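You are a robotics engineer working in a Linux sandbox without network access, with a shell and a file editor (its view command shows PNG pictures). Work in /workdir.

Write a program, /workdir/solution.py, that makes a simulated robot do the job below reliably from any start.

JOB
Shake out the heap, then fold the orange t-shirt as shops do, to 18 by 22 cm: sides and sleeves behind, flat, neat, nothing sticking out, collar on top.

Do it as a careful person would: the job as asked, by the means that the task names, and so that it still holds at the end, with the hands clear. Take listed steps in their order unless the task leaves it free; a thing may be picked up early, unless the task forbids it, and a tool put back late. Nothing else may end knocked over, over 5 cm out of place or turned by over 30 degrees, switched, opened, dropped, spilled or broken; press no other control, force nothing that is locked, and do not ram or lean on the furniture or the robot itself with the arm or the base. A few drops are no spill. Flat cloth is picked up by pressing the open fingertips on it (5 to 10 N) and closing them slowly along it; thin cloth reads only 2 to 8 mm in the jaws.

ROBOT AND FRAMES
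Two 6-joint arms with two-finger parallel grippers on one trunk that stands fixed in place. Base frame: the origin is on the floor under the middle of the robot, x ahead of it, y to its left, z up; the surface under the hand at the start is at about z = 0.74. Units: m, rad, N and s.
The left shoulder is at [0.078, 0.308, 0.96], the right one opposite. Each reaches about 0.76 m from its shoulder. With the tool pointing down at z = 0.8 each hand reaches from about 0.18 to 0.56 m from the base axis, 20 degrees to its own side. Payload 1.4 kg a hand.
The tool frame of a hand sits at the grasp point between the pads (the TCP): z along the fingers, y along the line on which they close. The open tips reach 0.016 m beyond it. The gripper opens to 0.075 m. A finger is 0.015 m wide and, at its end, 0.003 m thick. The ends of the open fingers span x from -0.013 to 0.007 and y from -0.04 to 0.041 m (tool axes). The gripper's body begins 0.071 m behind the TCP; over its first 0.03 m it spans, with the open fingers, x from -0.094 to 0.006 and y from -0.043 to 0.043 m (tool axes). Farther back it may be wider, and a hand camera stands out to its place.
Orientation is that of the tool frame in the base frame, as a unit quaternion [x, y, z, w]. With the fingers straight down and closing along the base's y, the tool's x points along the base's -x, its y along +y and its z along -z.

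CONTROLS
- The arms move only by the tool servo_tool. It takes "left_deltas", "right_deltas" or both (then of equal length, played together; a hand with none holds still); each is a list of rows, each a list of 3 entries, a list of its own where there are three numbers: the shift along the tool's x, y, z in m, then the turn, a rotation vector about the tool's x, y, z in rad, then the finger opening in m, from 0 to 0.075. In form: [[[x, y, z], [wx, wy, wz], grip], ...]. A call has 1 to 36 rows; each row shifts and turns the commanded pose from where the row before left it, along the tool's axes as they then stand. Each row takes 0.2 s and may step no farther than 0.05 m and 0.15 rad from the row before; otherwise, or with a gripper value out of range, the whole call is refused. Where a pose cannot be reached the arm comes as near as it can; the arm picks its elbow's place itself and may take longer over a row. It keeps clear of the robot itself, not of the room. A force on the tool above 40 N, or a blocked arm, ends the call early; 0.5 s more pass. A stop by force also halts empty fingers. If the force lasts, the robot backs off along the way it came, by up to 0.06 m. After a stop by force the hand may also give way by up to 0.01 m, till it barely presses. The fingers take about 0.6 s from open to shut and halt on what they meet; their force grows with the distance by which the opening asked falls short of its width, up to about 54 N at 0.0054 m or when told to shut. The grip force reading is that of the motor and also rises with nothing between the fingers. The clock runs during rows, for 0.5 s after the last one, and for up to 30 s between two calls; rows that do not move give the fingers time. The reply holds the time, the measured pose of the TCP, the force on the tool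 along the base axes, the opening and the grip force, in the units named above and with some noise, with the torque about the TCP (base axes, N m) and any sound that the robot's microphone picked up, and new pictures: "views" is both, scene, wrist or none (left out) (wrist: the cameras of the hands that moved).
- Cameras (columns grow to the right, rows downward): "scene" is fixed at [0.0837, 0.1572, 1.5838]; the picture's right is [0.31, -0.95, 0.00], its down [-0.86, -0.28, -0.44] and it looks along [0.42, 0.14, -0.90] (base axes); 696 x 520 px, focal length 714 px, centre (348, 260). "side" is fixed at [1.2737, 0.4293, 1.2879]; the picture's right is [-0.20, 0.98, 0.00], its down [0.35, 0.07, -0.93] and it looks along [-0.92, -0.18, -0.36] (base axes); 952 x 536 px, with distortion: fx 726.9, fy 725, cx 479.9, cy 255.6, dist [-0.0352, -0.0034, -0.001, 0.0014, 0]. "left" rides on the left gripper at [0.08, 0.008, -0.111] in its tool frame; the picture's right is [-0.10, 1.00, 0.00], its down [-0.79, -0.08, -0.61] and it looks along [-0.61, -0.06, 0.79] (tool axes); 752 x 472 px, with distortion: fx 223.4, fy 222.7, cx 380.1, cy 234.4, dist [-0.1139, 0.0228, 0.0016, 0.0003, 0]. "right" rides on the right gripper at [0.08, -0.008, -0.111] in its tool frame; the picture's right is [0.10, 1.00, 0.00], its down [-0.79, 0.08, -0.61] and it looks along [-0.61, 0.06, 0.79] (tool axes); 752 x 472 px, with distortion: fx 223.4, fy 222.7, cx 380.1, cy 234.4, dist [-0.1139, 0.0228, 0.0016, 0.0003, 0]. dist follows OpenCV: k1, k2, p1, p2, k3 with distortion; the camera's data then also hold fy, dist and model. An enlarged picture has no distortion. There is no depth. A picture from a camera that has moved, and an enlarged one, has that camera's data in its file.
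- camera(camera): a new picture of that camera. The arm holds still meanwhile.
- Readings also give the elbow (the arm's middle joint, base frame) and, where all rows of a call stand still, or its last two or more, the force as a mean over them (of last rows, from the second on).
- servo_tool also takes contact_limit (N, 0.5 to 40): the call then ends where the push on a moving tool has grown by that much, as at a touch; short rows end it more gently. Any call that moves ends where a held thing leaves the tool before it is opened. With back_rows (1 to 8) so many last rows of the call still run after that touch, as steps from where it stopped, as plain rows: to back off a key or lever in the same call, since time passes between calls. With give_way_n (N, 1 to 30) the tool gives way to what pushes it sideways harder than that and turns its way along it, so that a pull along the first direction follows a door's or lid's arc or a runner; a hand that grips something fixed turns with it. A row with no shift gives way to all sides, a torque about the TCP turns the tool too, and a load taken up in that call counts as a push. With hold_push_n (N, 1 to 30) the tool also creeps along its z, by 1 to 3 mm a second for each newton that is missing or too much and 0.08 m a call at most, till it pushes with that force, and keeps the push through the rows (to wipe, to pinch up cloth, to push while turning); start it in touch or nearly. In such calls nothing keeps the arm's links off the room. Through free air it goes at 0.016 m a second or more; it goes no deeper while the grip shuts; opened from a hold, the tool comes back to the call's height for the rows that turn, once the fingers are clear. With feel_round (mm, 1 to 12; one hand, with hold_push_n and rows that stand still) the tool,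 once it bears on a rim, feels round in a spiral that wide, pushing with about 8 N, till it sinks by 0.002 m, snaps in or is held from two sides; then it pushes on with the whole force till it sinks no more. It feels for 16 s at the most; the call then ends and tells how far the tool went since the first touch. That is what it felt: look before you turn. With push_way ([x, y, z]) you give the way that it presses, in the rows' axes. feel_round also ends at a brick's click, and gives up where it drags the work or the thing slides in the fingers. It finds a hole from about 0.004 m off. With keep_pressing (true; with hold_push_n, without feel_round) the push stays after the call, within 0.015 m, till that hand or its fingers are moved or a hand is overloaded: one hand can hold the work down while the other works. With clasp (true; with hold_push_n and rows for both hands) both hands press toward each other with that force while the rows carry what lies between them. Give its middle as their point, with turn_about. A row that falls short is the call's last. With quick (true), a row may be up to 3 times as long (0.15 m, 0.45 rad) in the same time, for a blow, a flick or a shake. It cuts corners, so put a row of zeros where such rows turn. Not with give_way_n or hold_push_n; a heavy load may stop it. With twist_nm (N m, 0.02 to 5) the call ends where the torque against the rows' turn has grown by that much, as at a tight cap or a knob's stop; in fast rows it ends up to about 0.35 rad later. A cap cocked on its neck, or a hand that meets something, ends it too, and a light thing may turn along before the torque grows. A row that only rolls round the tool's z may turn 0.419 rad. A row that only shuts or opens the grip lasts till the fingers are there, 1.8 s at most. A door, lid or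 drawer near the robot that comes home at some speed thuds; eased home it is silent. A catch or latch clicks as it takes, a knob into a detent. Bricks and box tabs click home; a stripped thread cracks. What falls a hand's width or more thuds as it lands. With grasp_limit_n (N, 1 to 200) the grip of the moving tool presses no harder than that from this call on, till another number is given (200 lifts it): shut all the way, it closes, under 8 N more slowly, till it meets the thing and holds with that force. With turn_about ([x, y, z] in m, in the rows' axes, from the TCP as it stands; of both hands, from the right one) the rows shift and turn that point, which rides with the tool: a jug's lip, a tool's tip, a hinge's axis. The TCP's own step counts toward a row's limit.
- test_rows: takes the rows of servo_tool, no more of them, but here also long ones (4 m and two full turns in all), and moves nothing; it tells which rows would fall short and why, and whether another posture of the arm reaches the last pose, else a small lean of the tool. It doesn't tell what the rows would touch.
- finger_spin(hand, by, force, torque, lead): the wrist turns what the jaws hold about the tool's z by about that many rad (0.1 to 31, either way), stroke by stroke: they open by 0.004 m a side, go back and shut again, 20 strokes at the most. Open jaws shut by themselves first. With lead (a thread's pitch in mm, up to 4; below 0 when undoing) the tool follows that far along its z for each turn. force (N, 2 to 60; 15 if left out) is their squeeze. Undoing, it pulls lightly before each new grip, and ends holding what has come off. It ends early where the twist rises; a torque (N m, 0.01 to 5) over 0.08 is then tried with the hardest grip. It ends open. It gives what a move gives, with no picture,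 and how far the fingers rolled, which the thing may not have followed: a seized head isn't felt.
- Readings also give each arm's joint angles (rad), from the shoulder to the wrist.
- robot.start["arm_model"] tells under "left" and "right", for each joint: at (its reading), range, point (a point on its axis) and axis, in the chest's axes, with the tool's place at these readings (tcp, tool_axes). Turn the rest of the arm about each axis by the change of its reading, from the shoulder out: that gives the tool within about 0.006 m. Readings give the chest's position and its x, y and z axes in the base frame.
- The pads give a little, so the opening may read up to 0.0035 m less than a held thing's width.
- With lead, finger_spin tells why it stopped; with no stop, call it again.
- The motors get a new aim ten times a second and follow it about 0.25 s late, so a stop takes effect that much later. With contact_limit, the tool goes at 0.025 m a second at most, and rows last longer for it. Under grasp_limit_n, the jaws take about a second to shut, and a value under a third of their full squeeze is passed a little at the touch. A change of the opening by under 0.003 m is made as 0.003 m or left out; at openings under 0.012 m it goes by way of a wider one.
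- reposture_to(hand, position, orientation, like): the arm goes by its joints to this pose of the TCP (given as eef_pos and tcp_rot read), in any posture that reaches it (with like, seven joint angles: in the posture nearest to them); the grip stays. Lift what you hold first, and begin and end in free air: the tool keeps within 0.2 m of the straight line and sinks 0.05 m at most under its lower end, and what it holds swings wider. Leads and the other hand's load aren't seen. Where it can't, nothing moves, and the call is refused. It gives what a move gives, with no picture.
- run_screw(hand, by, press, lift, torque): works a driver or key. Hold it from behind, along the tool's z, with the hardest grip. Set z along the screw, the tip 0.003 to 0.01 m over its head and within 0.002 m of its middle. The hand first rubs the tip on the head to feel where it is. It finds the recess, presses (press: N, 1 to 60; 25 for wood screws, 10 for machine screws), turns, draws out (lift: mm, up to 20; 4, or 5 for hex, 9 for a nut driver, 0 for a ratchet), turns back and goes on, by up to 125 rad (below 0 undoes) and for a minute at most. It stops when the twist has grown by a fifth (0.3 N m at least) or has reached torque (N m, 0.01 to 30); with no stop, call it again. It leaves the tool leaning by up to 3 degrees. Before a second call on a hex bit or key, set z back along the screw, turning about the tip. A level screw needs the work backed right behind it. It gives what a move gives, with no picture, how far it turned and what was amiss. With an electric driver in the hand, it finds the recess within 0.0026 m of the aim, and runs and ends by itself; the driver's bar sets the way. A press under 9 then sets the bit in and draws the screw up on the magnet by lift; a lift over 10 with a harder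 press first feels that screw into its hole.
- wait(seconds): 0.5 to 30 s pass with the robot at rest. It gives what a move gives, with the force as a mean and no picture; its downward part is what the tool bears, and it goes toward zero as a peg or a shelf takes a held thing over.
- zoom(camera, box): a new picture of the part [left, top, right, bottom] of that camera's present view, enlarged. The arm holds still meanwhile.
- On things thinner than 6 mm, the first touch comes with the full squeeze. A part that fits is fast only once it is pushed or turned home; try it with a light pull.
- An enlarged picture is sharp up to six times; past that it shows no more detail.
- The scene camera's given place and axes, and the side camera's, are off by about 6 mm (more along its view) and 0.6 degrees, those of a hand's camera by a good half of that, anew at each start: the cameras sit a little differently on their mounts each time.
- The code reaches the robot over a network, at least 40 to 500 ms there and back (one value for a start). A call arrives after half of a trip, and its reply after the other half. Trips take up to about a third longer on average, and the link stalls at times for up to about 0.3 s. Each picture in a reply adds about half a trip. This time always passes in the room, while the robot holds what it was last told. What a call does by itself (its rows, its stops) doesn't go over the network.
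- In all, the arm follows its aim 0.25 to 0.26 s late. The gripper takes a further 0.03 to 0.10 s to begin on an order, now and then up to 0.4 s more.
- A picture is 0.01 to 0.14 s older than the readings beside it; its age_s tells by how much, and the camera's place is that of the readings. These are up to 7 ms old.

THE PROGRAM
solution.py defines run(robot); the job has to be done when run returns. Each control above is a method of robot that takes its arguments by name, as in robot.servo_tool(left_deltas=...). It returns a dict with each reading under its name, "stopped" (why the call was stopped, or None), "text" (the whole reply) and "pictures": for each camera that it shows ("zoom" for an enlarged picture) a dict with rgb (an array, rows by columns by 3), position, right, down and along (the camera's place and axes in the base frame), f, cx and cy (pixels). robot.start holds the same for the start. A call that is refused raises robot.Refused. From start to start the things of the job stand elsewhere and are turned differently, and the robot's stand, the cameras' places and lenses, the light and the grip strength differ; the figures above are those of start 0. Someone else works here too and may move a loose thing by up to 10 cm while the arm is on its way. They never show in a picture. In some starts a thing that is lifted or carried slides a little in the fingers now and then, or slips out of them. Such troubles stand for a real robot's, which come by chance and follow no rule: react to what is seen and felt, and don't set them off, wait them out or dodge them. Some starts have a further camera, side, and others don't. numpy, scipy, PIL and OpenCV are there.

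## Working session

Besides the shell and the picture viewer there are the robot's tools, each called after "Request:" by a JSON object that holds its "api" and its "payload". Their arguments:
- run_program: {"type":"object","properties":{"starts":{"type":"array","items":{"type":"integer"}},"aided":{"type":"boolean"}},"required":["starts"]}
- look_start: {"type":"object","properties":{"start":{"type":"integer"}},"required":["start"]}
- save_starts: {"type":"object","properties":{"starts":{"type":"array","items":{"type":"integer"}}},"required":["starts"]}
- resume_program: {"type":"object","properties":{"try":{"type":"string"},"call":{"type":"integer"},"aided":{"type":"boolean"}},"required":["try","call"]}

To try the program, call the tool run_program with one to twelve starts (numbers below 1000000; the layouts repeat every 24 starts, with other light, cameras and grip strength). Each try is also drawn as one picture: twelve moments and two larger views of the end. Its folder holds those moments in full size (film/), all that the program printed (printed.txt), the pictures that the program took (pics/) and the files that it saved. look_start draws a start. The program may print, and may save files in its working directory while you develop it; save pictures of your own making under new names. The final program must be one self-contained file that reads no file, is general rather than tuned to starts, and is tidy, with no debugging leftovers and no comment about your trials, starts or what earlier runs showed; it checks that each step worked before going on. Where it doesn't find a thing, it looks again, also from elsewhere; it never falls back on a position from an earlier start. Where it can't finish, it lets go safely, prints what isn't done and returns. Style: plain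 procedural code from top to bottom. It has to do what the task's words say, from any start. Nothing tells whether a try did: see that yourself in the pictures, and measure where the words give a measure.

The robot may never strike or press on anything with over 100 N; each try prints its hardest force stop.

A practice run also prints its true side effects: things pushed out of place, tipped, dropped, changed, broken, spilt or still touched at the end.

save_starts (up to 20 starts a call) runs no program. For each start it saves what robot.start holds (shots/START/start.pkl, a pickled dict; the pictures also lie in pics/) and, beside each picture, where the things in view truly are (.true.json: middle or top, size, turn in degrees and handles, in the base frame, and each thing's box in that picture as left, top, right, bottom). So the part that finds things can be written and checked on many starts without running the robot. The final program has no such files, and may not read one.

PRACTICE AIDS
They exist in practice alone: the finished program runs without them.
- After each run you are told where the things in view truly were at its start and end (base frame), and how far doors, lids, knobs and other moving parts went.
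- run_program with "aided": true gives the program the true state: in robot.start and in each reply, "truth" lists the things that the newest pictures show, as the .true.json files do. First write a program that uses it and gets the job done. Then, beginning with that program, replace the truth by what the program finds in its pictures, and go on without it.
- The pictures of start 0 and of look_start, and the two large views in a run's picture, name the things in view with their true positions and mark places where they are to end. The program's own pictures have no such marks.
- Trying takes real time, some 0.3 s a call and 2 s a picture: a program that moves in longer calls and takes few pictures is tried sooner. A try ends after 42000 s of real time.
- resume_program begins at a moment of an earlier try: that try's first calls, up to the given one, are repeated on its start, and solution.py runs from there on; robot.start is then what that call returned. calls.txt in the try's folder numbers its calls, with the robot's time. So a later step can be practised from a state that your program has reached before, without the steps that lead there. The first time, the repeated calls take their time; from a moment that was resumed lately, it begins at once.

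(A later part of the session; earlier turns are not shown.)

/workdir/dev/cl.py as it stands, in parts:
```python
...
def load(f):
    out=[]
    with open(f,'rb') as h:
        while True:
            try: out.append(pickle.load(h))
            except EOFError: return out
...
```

View /workdir/view/a.png

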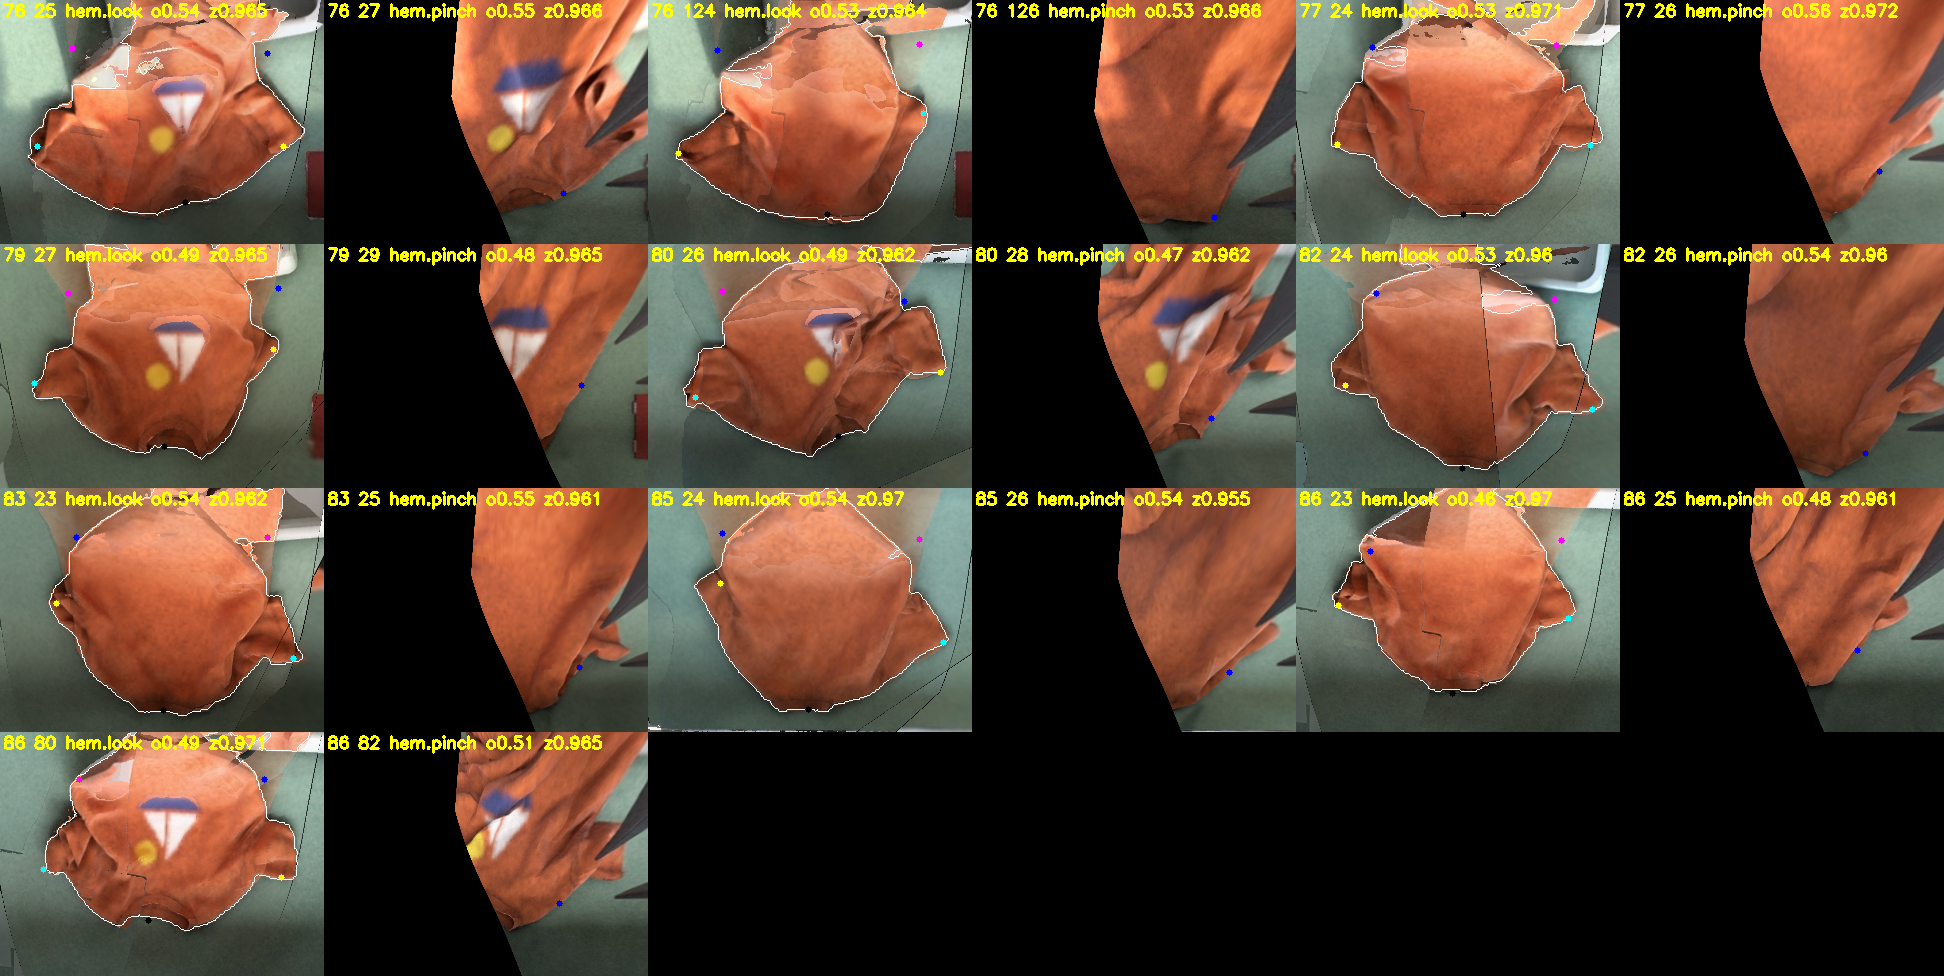

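```bash
cd /workdir/runs; for r in 76 79 80 82; do echo "== $r"; head -1 016_start$r/log.txt | cut -c1-200; grep -E "T holds|profile|\] fit|strip|  over|place" 016_start$r/log.txt | cut -c1-210 ; done; sed -n '/^\[5[4-9] /p;/^\[6[0-6] /p' 016_start76/log.txt | cut -c1-220
```

```text
== 76
[0 t0] {'route': 'hem', 'uF': 0.1, 'drag': 0.02, 'wipe': 1, 'uL': 0.1, 'uR': 0.09, 'vT': 0.02, 'aside': 0.02, 'landing': 0.05, 'arch': 0.17}
[33 t70.8] place [0.335 0.16 ] 89.9544 0.054
[37 t81.8] fit 0.0037 [0.332 0.167] 103 face_up True true 1.0
[37 t81.8]   profile [0.005 0.42 ] [-0.136 -0.124 -0.102 -0.074 -0.061 -0.061 -0.03   0.157  0.155  0.156  0.158  0.2    0.233  0.196]
[39 t88.1]   T holds [array([0.079, 0.386]), array([0.082, 0.035])] neck [0.04  0.428] edge 0.1536
[43 t94.2] place [0.33 0.23] 89.9544 0.0101
[47 t104.9] fit 0.0096 [0.293 0.23 ] 87 face_up False true -1.0
[47 t104.9]   profile [0.003 0.434] [-0.05  -0.052 -0.051 -0.053 -0.056 -0.059 -0.067  0.102  0.18   0.168  0.149  0.199  0.233  0.164]
[50 t114.1]   over [('left', array([0.328, 0.535, 0.777]), array([1.715, 3.11 , 4.093]), 0.0024)]
[53 t124.3]   profile [-0.007  0.425] [-0.091 -0.091 -0.089 -0.09  -0.091 -0.09  -0.091  0.07   0.14   0.13   0.11   0.096  0.088  0.075]
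[132 t286.3] place [0.335 0.14 ] 89.9544 0.0231
[136 t301.9] fit 0.0063 [0.365 0.142] 104 face_up False true -1.0
[136 t301.9]   profile [0.016 0.419] [-0.081 -0.131 -0.104 -0.09  -0.072 -0.054 -0.058  0.155  0.156  0.157  0.156  0.192  0.234  0.19 ]
[138 t308.4]   T holds [array([0.091, 0.38 ]), array([0.08 , 0.049])] neck [0.051 0.42 ] edge 0.1538
[141 t313.7] place [0.31 0.13] 89.9544 0.0001
[145 t328.4] fit 0.0071 [0.285 0.104] 89 face_up True true 1.0
[145 t328.4]   profile [0.006 0.404] [-0.066 -0.072 -0.073 -0.076 -0.078 -0.075 -0.076  0.152  0.156  0.159  0.157  0.187  0.217  0.211]
[147 t334.4]   T holds [array([0.081, 0.371]), array([0.085, 0.034])] neck [0.041 0.409] edge 0.1522
[151 t341.4] place [0.33 0.2 ] 89.9544 0.0071
[155 t355.8] fit 0.0037 [0.332 0.199] 89 face_up False true -1.0
[155 t355.8]   profile [0.    0.429] [-0.079 -0.086 -0.085 -0.085 -0.088 -0.091 -0.096  0.154  0.156  0.157  0.154  0.195  0.237  0.173]
[158 t365.1]   over [('left', array([0.293, 0.5  , 0.775]), array([2.519, 1.523, 4.334]), 0.0024)]
[161 t370.7]   profile [0.004 0.43 ] [-0.082 -0.086 -0.084 -0.079 -0.079 -0.076 -0.078  0.12   0.11   0.1    0.092  0.087  0.086  0.086]
[164 t378.7]   over [('left', array([0.415, 0.224, 0.774]), array([0.895, 0.477, 2.959]), 0.0037)]
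[167 t384.1]   profile [-0.004  0.427] [-0.087 -0.092 -0.091 -0.086 -0.084 -0.082 -0.081  0.091  0.091  0.089  0.084  0.083  0.082  0.082]
[167 t384.1] strip [0.359 0.207] 93 0.4253
[172 t397.3]   profile [-0.007  0.43 ] [-0.086 -0.089 -0.086 -0.081 -0.082 -0.079 -0.077  0.087  0.09   0.093  0.088  0.086  0.079  0.079]
[172 t397.3] strip [ 0.325 -0.157] 97 0.4242
== 79
[0 t0] {'route': 'hem', 'uF': 0.13, 'drag': 0.05, 'wipe': 0, 'uL': 0.09, 'uR': 0.105, 'vT': 0.04, 'aside': 0.028, 'landing': 0.03, 'arch': 0.28}
[81 t163.5] place [0.335 0.13 ] 96.8299 0.0879
[85 t174.2] fit 0.0093 [0.35 0.16] 101 face_up True true 1.0
[85 t174.2]   profile [0.018 0.421] [-0.144 -0.128 -0.112 -0.095 -0.077 -0.069 -0.071  0.116  0.158  0.157  0.158  0.184  0.23   0.186]
[87 t180.3]   T holds [array([0.069, 0.391]), array([0.073, 0.049])] neck [0.041 0.429] edge 0.1337
[91 t186.2] place [0.33 0.25] 93.3921 0.0182
[95 t196.2] fit 0.0048 [0.313 0.249] 94 face_up False true -1.0
[95 t196.2]   profile [0.007 0.438] [-0.066 -0.067 -0.067 -0.064 -0.062 -0.064 -0.064  0.158  0.158  0.159  0.156  0.209  0.222  0.16 ]
[98 t204.8]   over [('left', array([0.31 , 0.542, 0.771]), array([ 2.265, -0.007,  2.284]), 0.0031)]
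[101 t210.2]   profile [-0.003  0.429] [-0.089 -0.092 -0.091 -0.09  -0.089 -0.09  -0.089  0.127  0.116  0.097  0.092  0.087  0.088  0.085]
[104 t217.9]   over [('left', array([0.399, 0.311, 0.777]), array([ 3.287, -1.186,  3.309]), 0.0023)]
[107 t227.4]   profile [-0.004  0.427] [-0.087 -0.091 -0.09  -0.089 -0.088 -0.089 -0.088  0.085  0.091  0.096  0.093  0.09   0.091  0.086]
[107 t227.4] strip [0.332 0.262] 93 0.4231
[112 t241.0]   profile [-0.005  0.425] [-0.087 -0.086 -0.09  -0.088 -0.089 -0.089 -0.088  0.081  0.087  0.091  0.092  0.09   0.089  0.084]
[112 t241.0] strip [ 0.325 -0.161] 95 0.4222
== 80
[0 t0] {'route': 'hem', 'uF': 0.1, 'drag': 0.02, 'wipe': 0, 'uL': 0.09, 'uR': 0.105, 'vT': 0.02, 'aside': 0.028, 'landing': 0.03, 'arch': 0.17}
[34 t69.5] place [0.335 0.13 ] 89.9544 0.0001
[38 t80.2] fit 0.0044 [0.312 0.139] 94 face_up True true 1.0
[38 t80.2]   profile [0.004 0.424] [-0.137 -0.124 -0.107 -0.095 -0.075 -0.068 -0.057  0.158  0.163  0.162  0.151  0.194  0.24   0.182]
[40 t86.4]   T holds [array([0.066, 0.393]), array([0.109, 0.033])] neck [0.04  0.433] edge 0.1614
[43 t91.8] place [0.33 0.13] 89.9544 0.0001
[47 t101.3] fit 0.0035 [0.322 0.133] 91 face_up False true -1.0
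[47 t101.3]   profile [-0.003  0.427] [-0.076 -0.075 -0.077 -0.074 -0.074 -0.071 -0.073  0.158  0.161  0.157  0.154  0.2    0.237  0.179]
[50 t110.3]   over [('left', array([0.312, 0.447, 0.777]), array([3.551, 0.112, 1.909]), 0.0026)]
[53 t115.7]   profile [-0.005  0.425] [-0.089 -0.09  -0.092 -0.091 -0.091 -0.09  -0.088  0.144  0.14   0.116  0.103  0.091  0.084  0.076]
[56 t123.6]   over [('left', array([0.381, 0.164, 0.777]), array([4.328, 1.12 , 4.075]), 0.0023)]
[59 t129.1]   profile [-0.006  0.426] [-0.079 -0.085 -0.089 -0.089 -0.088 -0.086 -0.084  0.077  0.088  0.093  0.095  0.096  0.09   0.08 ]
[59 t129.1] strip [0.335 0.134] 90 0.4218
[64 t141.1]   profile [-0.005  0.422] [-0.072 -0.082 -0.085 -0.084 -0.087 -0.085 -0.087  0.063  0.094  0.097  0.096  0.096  0.09   0.078]
[64 t141.1] strip [ 0.335 -0.16 ] 98 0.4197
== 82
[0 t0] {'route': 'hem', 'uF': 0.1, 'drag': 0.05, 'wipe': 0, 'uL': 0.1, 'uR': 0.105, 'vT': 0.04, 'aside': 0.028, 'landing': 0.05, 'arch': 0.17}
[32 t68.0] place [0.335 0.15 ] 89.9544 0.0068
[36 t83.5] fit 0.0114 [0.347 0.133] 97 face_up False true -1.0
[36 t83.5]   profile [0.048 0.437] [-0.153 -0.135 -0.116 -0.093 -0.1   -0.117 -0.077  0.084  0.16   0.16   0.157  0.211  0.237  0.163]
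[38 t89.7]   T holds [array([0.069, 0.393]), array([0.001, 0.083])] neck [0.034 0.44 ] edge 0.0531
[43 t96.8] place [0.31 0.13] 89.9544 0.0001
[47 t106.9] fit 0.0098 [0.177 0.122] 75 face_up True true 1.0
[47 t106.9]   profile [0.023 0.424] [ 0.026  0.013  0.001 -0.013 -0.026 -0.04  -0.051  0.158  0.157  0.147  0.15   0.2    0.236  0.186]
[49 t113.4]   T holds [array([0.1  , 0.381]), array([0.11 , 0.065])] neck [0.062 0.422] edge 0.1621
[53 t120.3] place [0.33 0.14] 89.9544 0.0013
[57 t130.3] fit 0.004 [0.376 0.126] 94 face_up False true -1.0
[57 t130.3]   profile [0.003 0.43 ] [-0.116 -0.13  -0.124 -0.116 -0.11  -0.104 -0.101  0.15   0.158  0.158  0.156  0.203  0.227  0.174]
[60 t139.5]   over [('left', array([0.292, 0.444, 0.779]), array([4.467, 1.39 , 6.487]), 0.0022)]
[63 t145.0]   profile [0.002 0.428] [-0.083 -0.093 -0.093 -0.093 -0.095 -0.096 -0.098  0.135  0.123  0.109  0.101  0.095  0.089  0.088]
[66 t153.0]   over [('left', array([0.392, 0.168, 0.776]), array([3.677, 1.913, 5.219]), 0.0042)]
[69 t163.0]   profile [-0.     0.428] [-0.083 -0.097 -0.099 -0.095 -0.095 -0.094 -0.094  0.098  0.097  0.105  0.103  0.097  0.092  0.092]
[69 t163.0] strip [0.338 0.128] 90 0.4282
[74 t175.7]   profile [-0.008  0.417] [-0.084 -0.095 -0.097 -0.089 -0.093 -0.091 -0.094  0.093  0.098  0.104  0.104  0.1    0.095  0.093]
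[74 t175.7] strip [ 0.327 -0.143] 96 0.4155
[54 t127.0]   pinch left [0.449 0.286] moved [20.745 -0.302] agreed 30.0 shift [-2.314  4.434 -2.414]
[55 t130.1]   closed left bite 0.028 0.009 head -91 tilt 0.04 off 0 lag [19.463 -3.249 28.824] 10.1 w 0.0 3.1
[57 t132.7]   pinch left [0.47  0.285] moved [0. 0.] agreed 38.0 shift [-1.948  2.375 -2.721]
[58 t135.7]   closed left bite 0.036 0.006 head -91 tilt 0.04 off 0 lag [26.829 -3.288 26.52 ] 8.6 w 0.0 42.6
[60 t138.4]   pinch left [0.47  0.285] moved [0. 0.] agreed 51.0 shift [-1.66   2.865 -2.39 ]
[61 t141.8]   closed left bite 0.044 0.003 head -91 tilt 0.04 off 0 lag [25.716 -3.578 25.257] 9.6 w 0.0 0.4
[63 t144.7]   pinch left [0.47  0.285] moved [ 0.029 -0.   ] agreed 52.0 shift [-0.906  2.733 -2.522]
[64 t144.7] STOPPED stopped in row 7 (left hand): the force on the tool passed its limit at 40 N (the readings are from after the stop); the commanded pose is now the measured one
[65 t148.8]   closed left bite 0.052 -0.0 head -91 tilt 0.04 off 0 lag [-0.1  0.  -0.1] 1.0 w 0.0 25.6
[66 t149.8] SETBACK the fingers catch no cloth
```

```bash
cd /workdir; ls shots | sort -n | tr '\n' ' '; ls shots/0 shots/0/pics; python - <<'E'
import json,glob,numpy as np
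np.set_printoptions(precision=3,suppress=True,linewidth=200)
f=glob.glob('shots/0/pics/*side*.true.json')+glob.glob('shots/0/*side*.true.json')
print(open(f[0]).read()[:2500])
E
```

```text
0 1 2 3 4 5 6 7 8 9 10 11 12 13 14 15 16 17 18 19 20 21 22 23 shots/0:
pics
start.pkl

shots/0/pics:
000_left.json
000_left.png
000_left.true.json
000_right.json
000_right.png
000_right.true.json
000_scene.json
000_scene.png
000_scene.true.json
000_side.json
000_side.png
000_side.true.json
{"time_s": 0.0, "things": [{"name": "orange t-shirt", "centre": [0.417, 0.351, 0.772], "corners": [[0.518, 0.3, 0.744], [0.369, 0.468, 0.748], [0.319, 0.395, 0.742], [0.488, 0.251, 0.744]], "top_z": 0.851, "own_corners": [[0.496, 0.355, 0.741], [0.424, 0.346, 0.741], [0.368, 0.449, 0.741], [0.472, 0.274, 0.741]], "lies_open": 0.2, "neck": [0.333, 0.373, 0.745], "box": [464, 323, 636, 433]}, {"name": "red mailer left inner wall", "centre": [0.34, -0.158, 0.741], "handles": [[0.34, -0.134, 0.741]], "moves": "turns", "axis": [1.0, 0.0, 0.0], "pivot": [0.34, -0.19, 0.741], "now": 0.0, "shut_open": [90.0, 0.0], "box": [200, 322, 267, 356]}, {"name": "red mailer left wall top", "centre": [0.34, -0.193, 0.741], "moves": "turns", "axis": [1.0, 0.0, 0.0], "pivot": [0.34, -0.197, 0.741], "now": 0.0, "shut_open": [90.0, 0.0], "box": [196, 322, 233, 353]}, {"name": "red mailer left outer wall", "centre": [0.34, -0.229, 0.741], "moves": "turns", "axis": [1.0, 0.0, 0.0], "pivot": [0.34, -0.262, 0.741], "now": -0.0, "shut_open": [90.0, 0.0], "box": [157, 318, 232, 354]}, {"name": "red mailer left front ear", "centre": [0.255, -0.241, 0.741], "handles": [[0.259, -0.223, 0.741]], "moves": "turns", "axis": [1.0, 0.0, 0.0], "pivot": [0.253, -0.265, 0.741], "now": -0.0, "shut_open": [90.0, 0.0], "box": [195, 303, 235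, 320]}, {"name": "red mailer left back ear", "centre": [0.425, -0.241, 0.741], "handles": [[0.421, -0.223, 0.741]], "moves": "turns", "axis": [1.0, 0.0, 0.0], "pivot": [0.427, -0.265, 0.741], "now": 0.0, "shut_open": [90.0, 0.0], "box": [131, 349, 182, 370]}, {"name": "red mailer left lid wing", "centre": [0.511, -0.249, 0.741], "handles": [[0.522, -0.225, 0.741]], "moves": "turns", "axis": [1.0, 0.0, 0.0], "pivot": [0.51, -0.273, 0.741], "now": 0.0, "shut_open": [90.0, 0.0], "box": [81, 368, 137, 405]}, {"name": "enamel basin", "centre": [0.654, 0.015, 0.78], "size": [0.31, 0.24, 0.08], "yaw": -88.0, "tilt": 0, "foot_top_z": [0.74, 0.82], "box": [33, 356, 391, 544]}, {"name": "red mailer front wall", "centre": [0.254, -0.35, 0.741], "moves": "turns", "axis": [0.0, 1.0, 0.0], "pivot": [0.286, -0.35, 0.741], "now": 0.0, "shut_open": [90.0, 0.0], "box": [108, 294, 215, 318]}]}
```

```bash
cd /workdir; python - <<'E'
import json,glob,numpy as np
np.set_printoptions(precision=3,suppress=True,linewidth=200)
for n in range(24):
    T={}
    for f in glob.glob(f'shots/{n}/pics/*.true.json'):
        for t in json.load(open(f))['things']: T[t['name']]=t
    b=T['enamel basin']; a=np.radians(b['yaw']); e=np.array([[np.cos(a),np.sin(a)],[-np.sin(a),np.cos(a)]])
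    c=np.array(b['centre'][:2])+np.array([[-1,-1],[1,-1]])*np.array(b['size'][:2])/2@e
    m=T.get('red mailer left inner wall')
    print(n,'basin near corners',c.ravel(),'yaw',b['yaw'],'mailer',m and m['centre'],m and round(2*m['centre'][1]-m['pivot'][1],3),[k for k in T if 'mailer' not in k and 'shirt' not in k and 'basin' not in k])
E
```

```text
0 basin near corners [ 0.529  0.166  0.539 -0.144] yaw -88.0 mailer [0.34, -0.158, 0.741] -0.126 []
1 basin near corners [ 0.521  0.103  0.494 -0.206] yaw -95.0 mailer [0.29, -0.258, 0.741] -0.226 []
2 basin near corners [ 0.463  0.149  0.522 -0.155] yaw -79.0 mailer [0.29, -0.158, 0.741] -0.126 []
3 basin near corners [ 0.489  0.176  0.511 -0.133] yaw -86.0 mailer [0.29, -0.158, 0.741] -0.126 []Traceback (most recent call last):
  File "<stdin>", line 7, in <module>
KeyError: 'enamel basin'
```

```bash
cd /workdir; python - <<'E'
import json,glob,numpy as np
np.set_printoptions(precision=3,suppress=True,linewidth=200)
for n in range(24):
    T={}
    for f in glob.glob(f'shots/{n}/pics/*.true.json')+[g for d in glob.glob('runs/*') if int(d.split('start')[1].split('_')[0])%24==n for g in glob.glob(d+'/pics/00*.true.json')]:
        for t in json.load(open(f))['things']: T.setdefault(t['name'],t)
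    b=T.get('enamel basin')
    if not b: print(n,list(T)); continue
    a=np.radians(b['yaw']); e=np.array([[np.cos(a),np.sin(a)],[-np.sin(a),np.cos(a)]])
    c=np.array(b['centre'][:2])+np.array([[-1,-1],[1,-1]])*np.array(b['size'][:2])/2@e
    m=T.get('red mailer left inner wall')
    print(n,'basin',c.ravel(),'yaw',b['yaw'],'mailer',m and m['centre'][0],m and round(2*m['centre'][1]-m['pivot'][1],3),[k for k in T if 'mailer' not in k and 'shirt' not in k and 'basin' not in k])
E
```

```text
0 basin [ 0.529  0.166  0.539 -0.144] yaw -88.0 mailer 0.34 -0.126 []
1 basin [ 0.521  0.103  0.494 -0.206] yaw -95.0 mailer 0.29 -0.226 []
2 basin [ 0.463  0.149  0.522 -0.155] yaw -79.0 mailer 0.29 -0.126 []
3 basin [ 0.489  0.176  0.511 -0.133] yaw -86.0 mailer 0.29 -0.126 []
4 ['orange t-shirt', 'red mailer back wall', 'red mailer lid', 'red mailer', 'red mailer right back ear', 'red mailer left back ear', 'red mailer right lid wing', 'red mailer left lid wing', 'red mailer tuck flap', 'red mailer right outer wall', 'red mailer left outer wall', 'red mailer right wall top', 'red mailer left wall top', 'red mailer front wall', 'red mailer right inner wall', 'red mailer right front ear']
5 basin [ 0.498  0.226  0.488 -0.084] yaw -92.0 mailer 0.29 -0.126 []
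6 basin [ 0.472  0.133  0.51  -0.174] yaw -83.0 mailer 0.29 -0.176 []
7 basin [ 0.465  0.248  0.519 -0.057] yaw -80.0 mailer 0.29 -0.076 []
8 basin [ 0.54   0.142  0.524 -0.168] yaw -93.0 mailer 0.34 -0.176 []
9 basin [ 0.519  0.128  0.492 -0.181] yaw -95.0 mailer 0.29 -0.176 []
10 basin [ 0.52   0.228  0.477 -0.079] yaw -98.0 mailer 0.29 -0.126 []
11 ['orange t-shirt', 'red mailer left back ear', 'red mailer left lid wing', 'red mailer back wall', 'red mailer left outer wall', 'red mailer lid', 'red mailer left wall top', 'red mailer left inner wall', 'red mailer', 'red mailer tuck flap', 'red mailer left front ear', 'red mailer right back ear', 'red mailer right lid wing', 'red mailer front wall', 'red mailer right outer wall', 'leaflet']
12 basin [ 0.437  0.096  0.517 -0.204] yaw -75.0 mailer 0.29 -0.176 []
13 ['orange t-shirt', 'red mailer left inner wall', 'red mailer left wall top', 'red mailer left front ear', 'red mailer left outer wall']
14 basin [ 0.531  0.095  0.521 -0.215] yaw -92.0 mailer 0.34 -0.226 []
15 basin [ 0.467  0.133  0.467 -0.177] yaw -90.0 mailer 0.29 -0.176 []
16 ['orange t-shirt', 'red mailer left inner wall', 'red mailer left wall top', 'red mailer left front ear', 'red mailer left outer wall']
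17 basin [ 0.482  0.13   0.515 -0.179] yaw -84.0 mailer 0.29 -0.176 []
18 basin [ 0.506  0.173  0.516 -0.137] yaw -88.0 mailer 0.29 -0.176 []
19 basin [ 0.444  0.121  0.509 -0.183] yaw -78.0 mailer 0.29 -0.176 []
20 basin [ 0.485  0.081  0.507 -0.228] yaw -86.0 mailer 0.29 -0.226 []
21 ['orange t-shirt', 'red mailer left inner wall', 'red mailer left wall top', 'red mailer left outer wall', 'red mailer left front ear']
22 basin [ 0.448  0.075  0.523 -0.225] yaw -76.0 mailer 0.29 -0.226 []
23 basin [ 0.455  0.173  0.504 -0.133] yaw -81.0 mailer 0.29 -0.126 []
```

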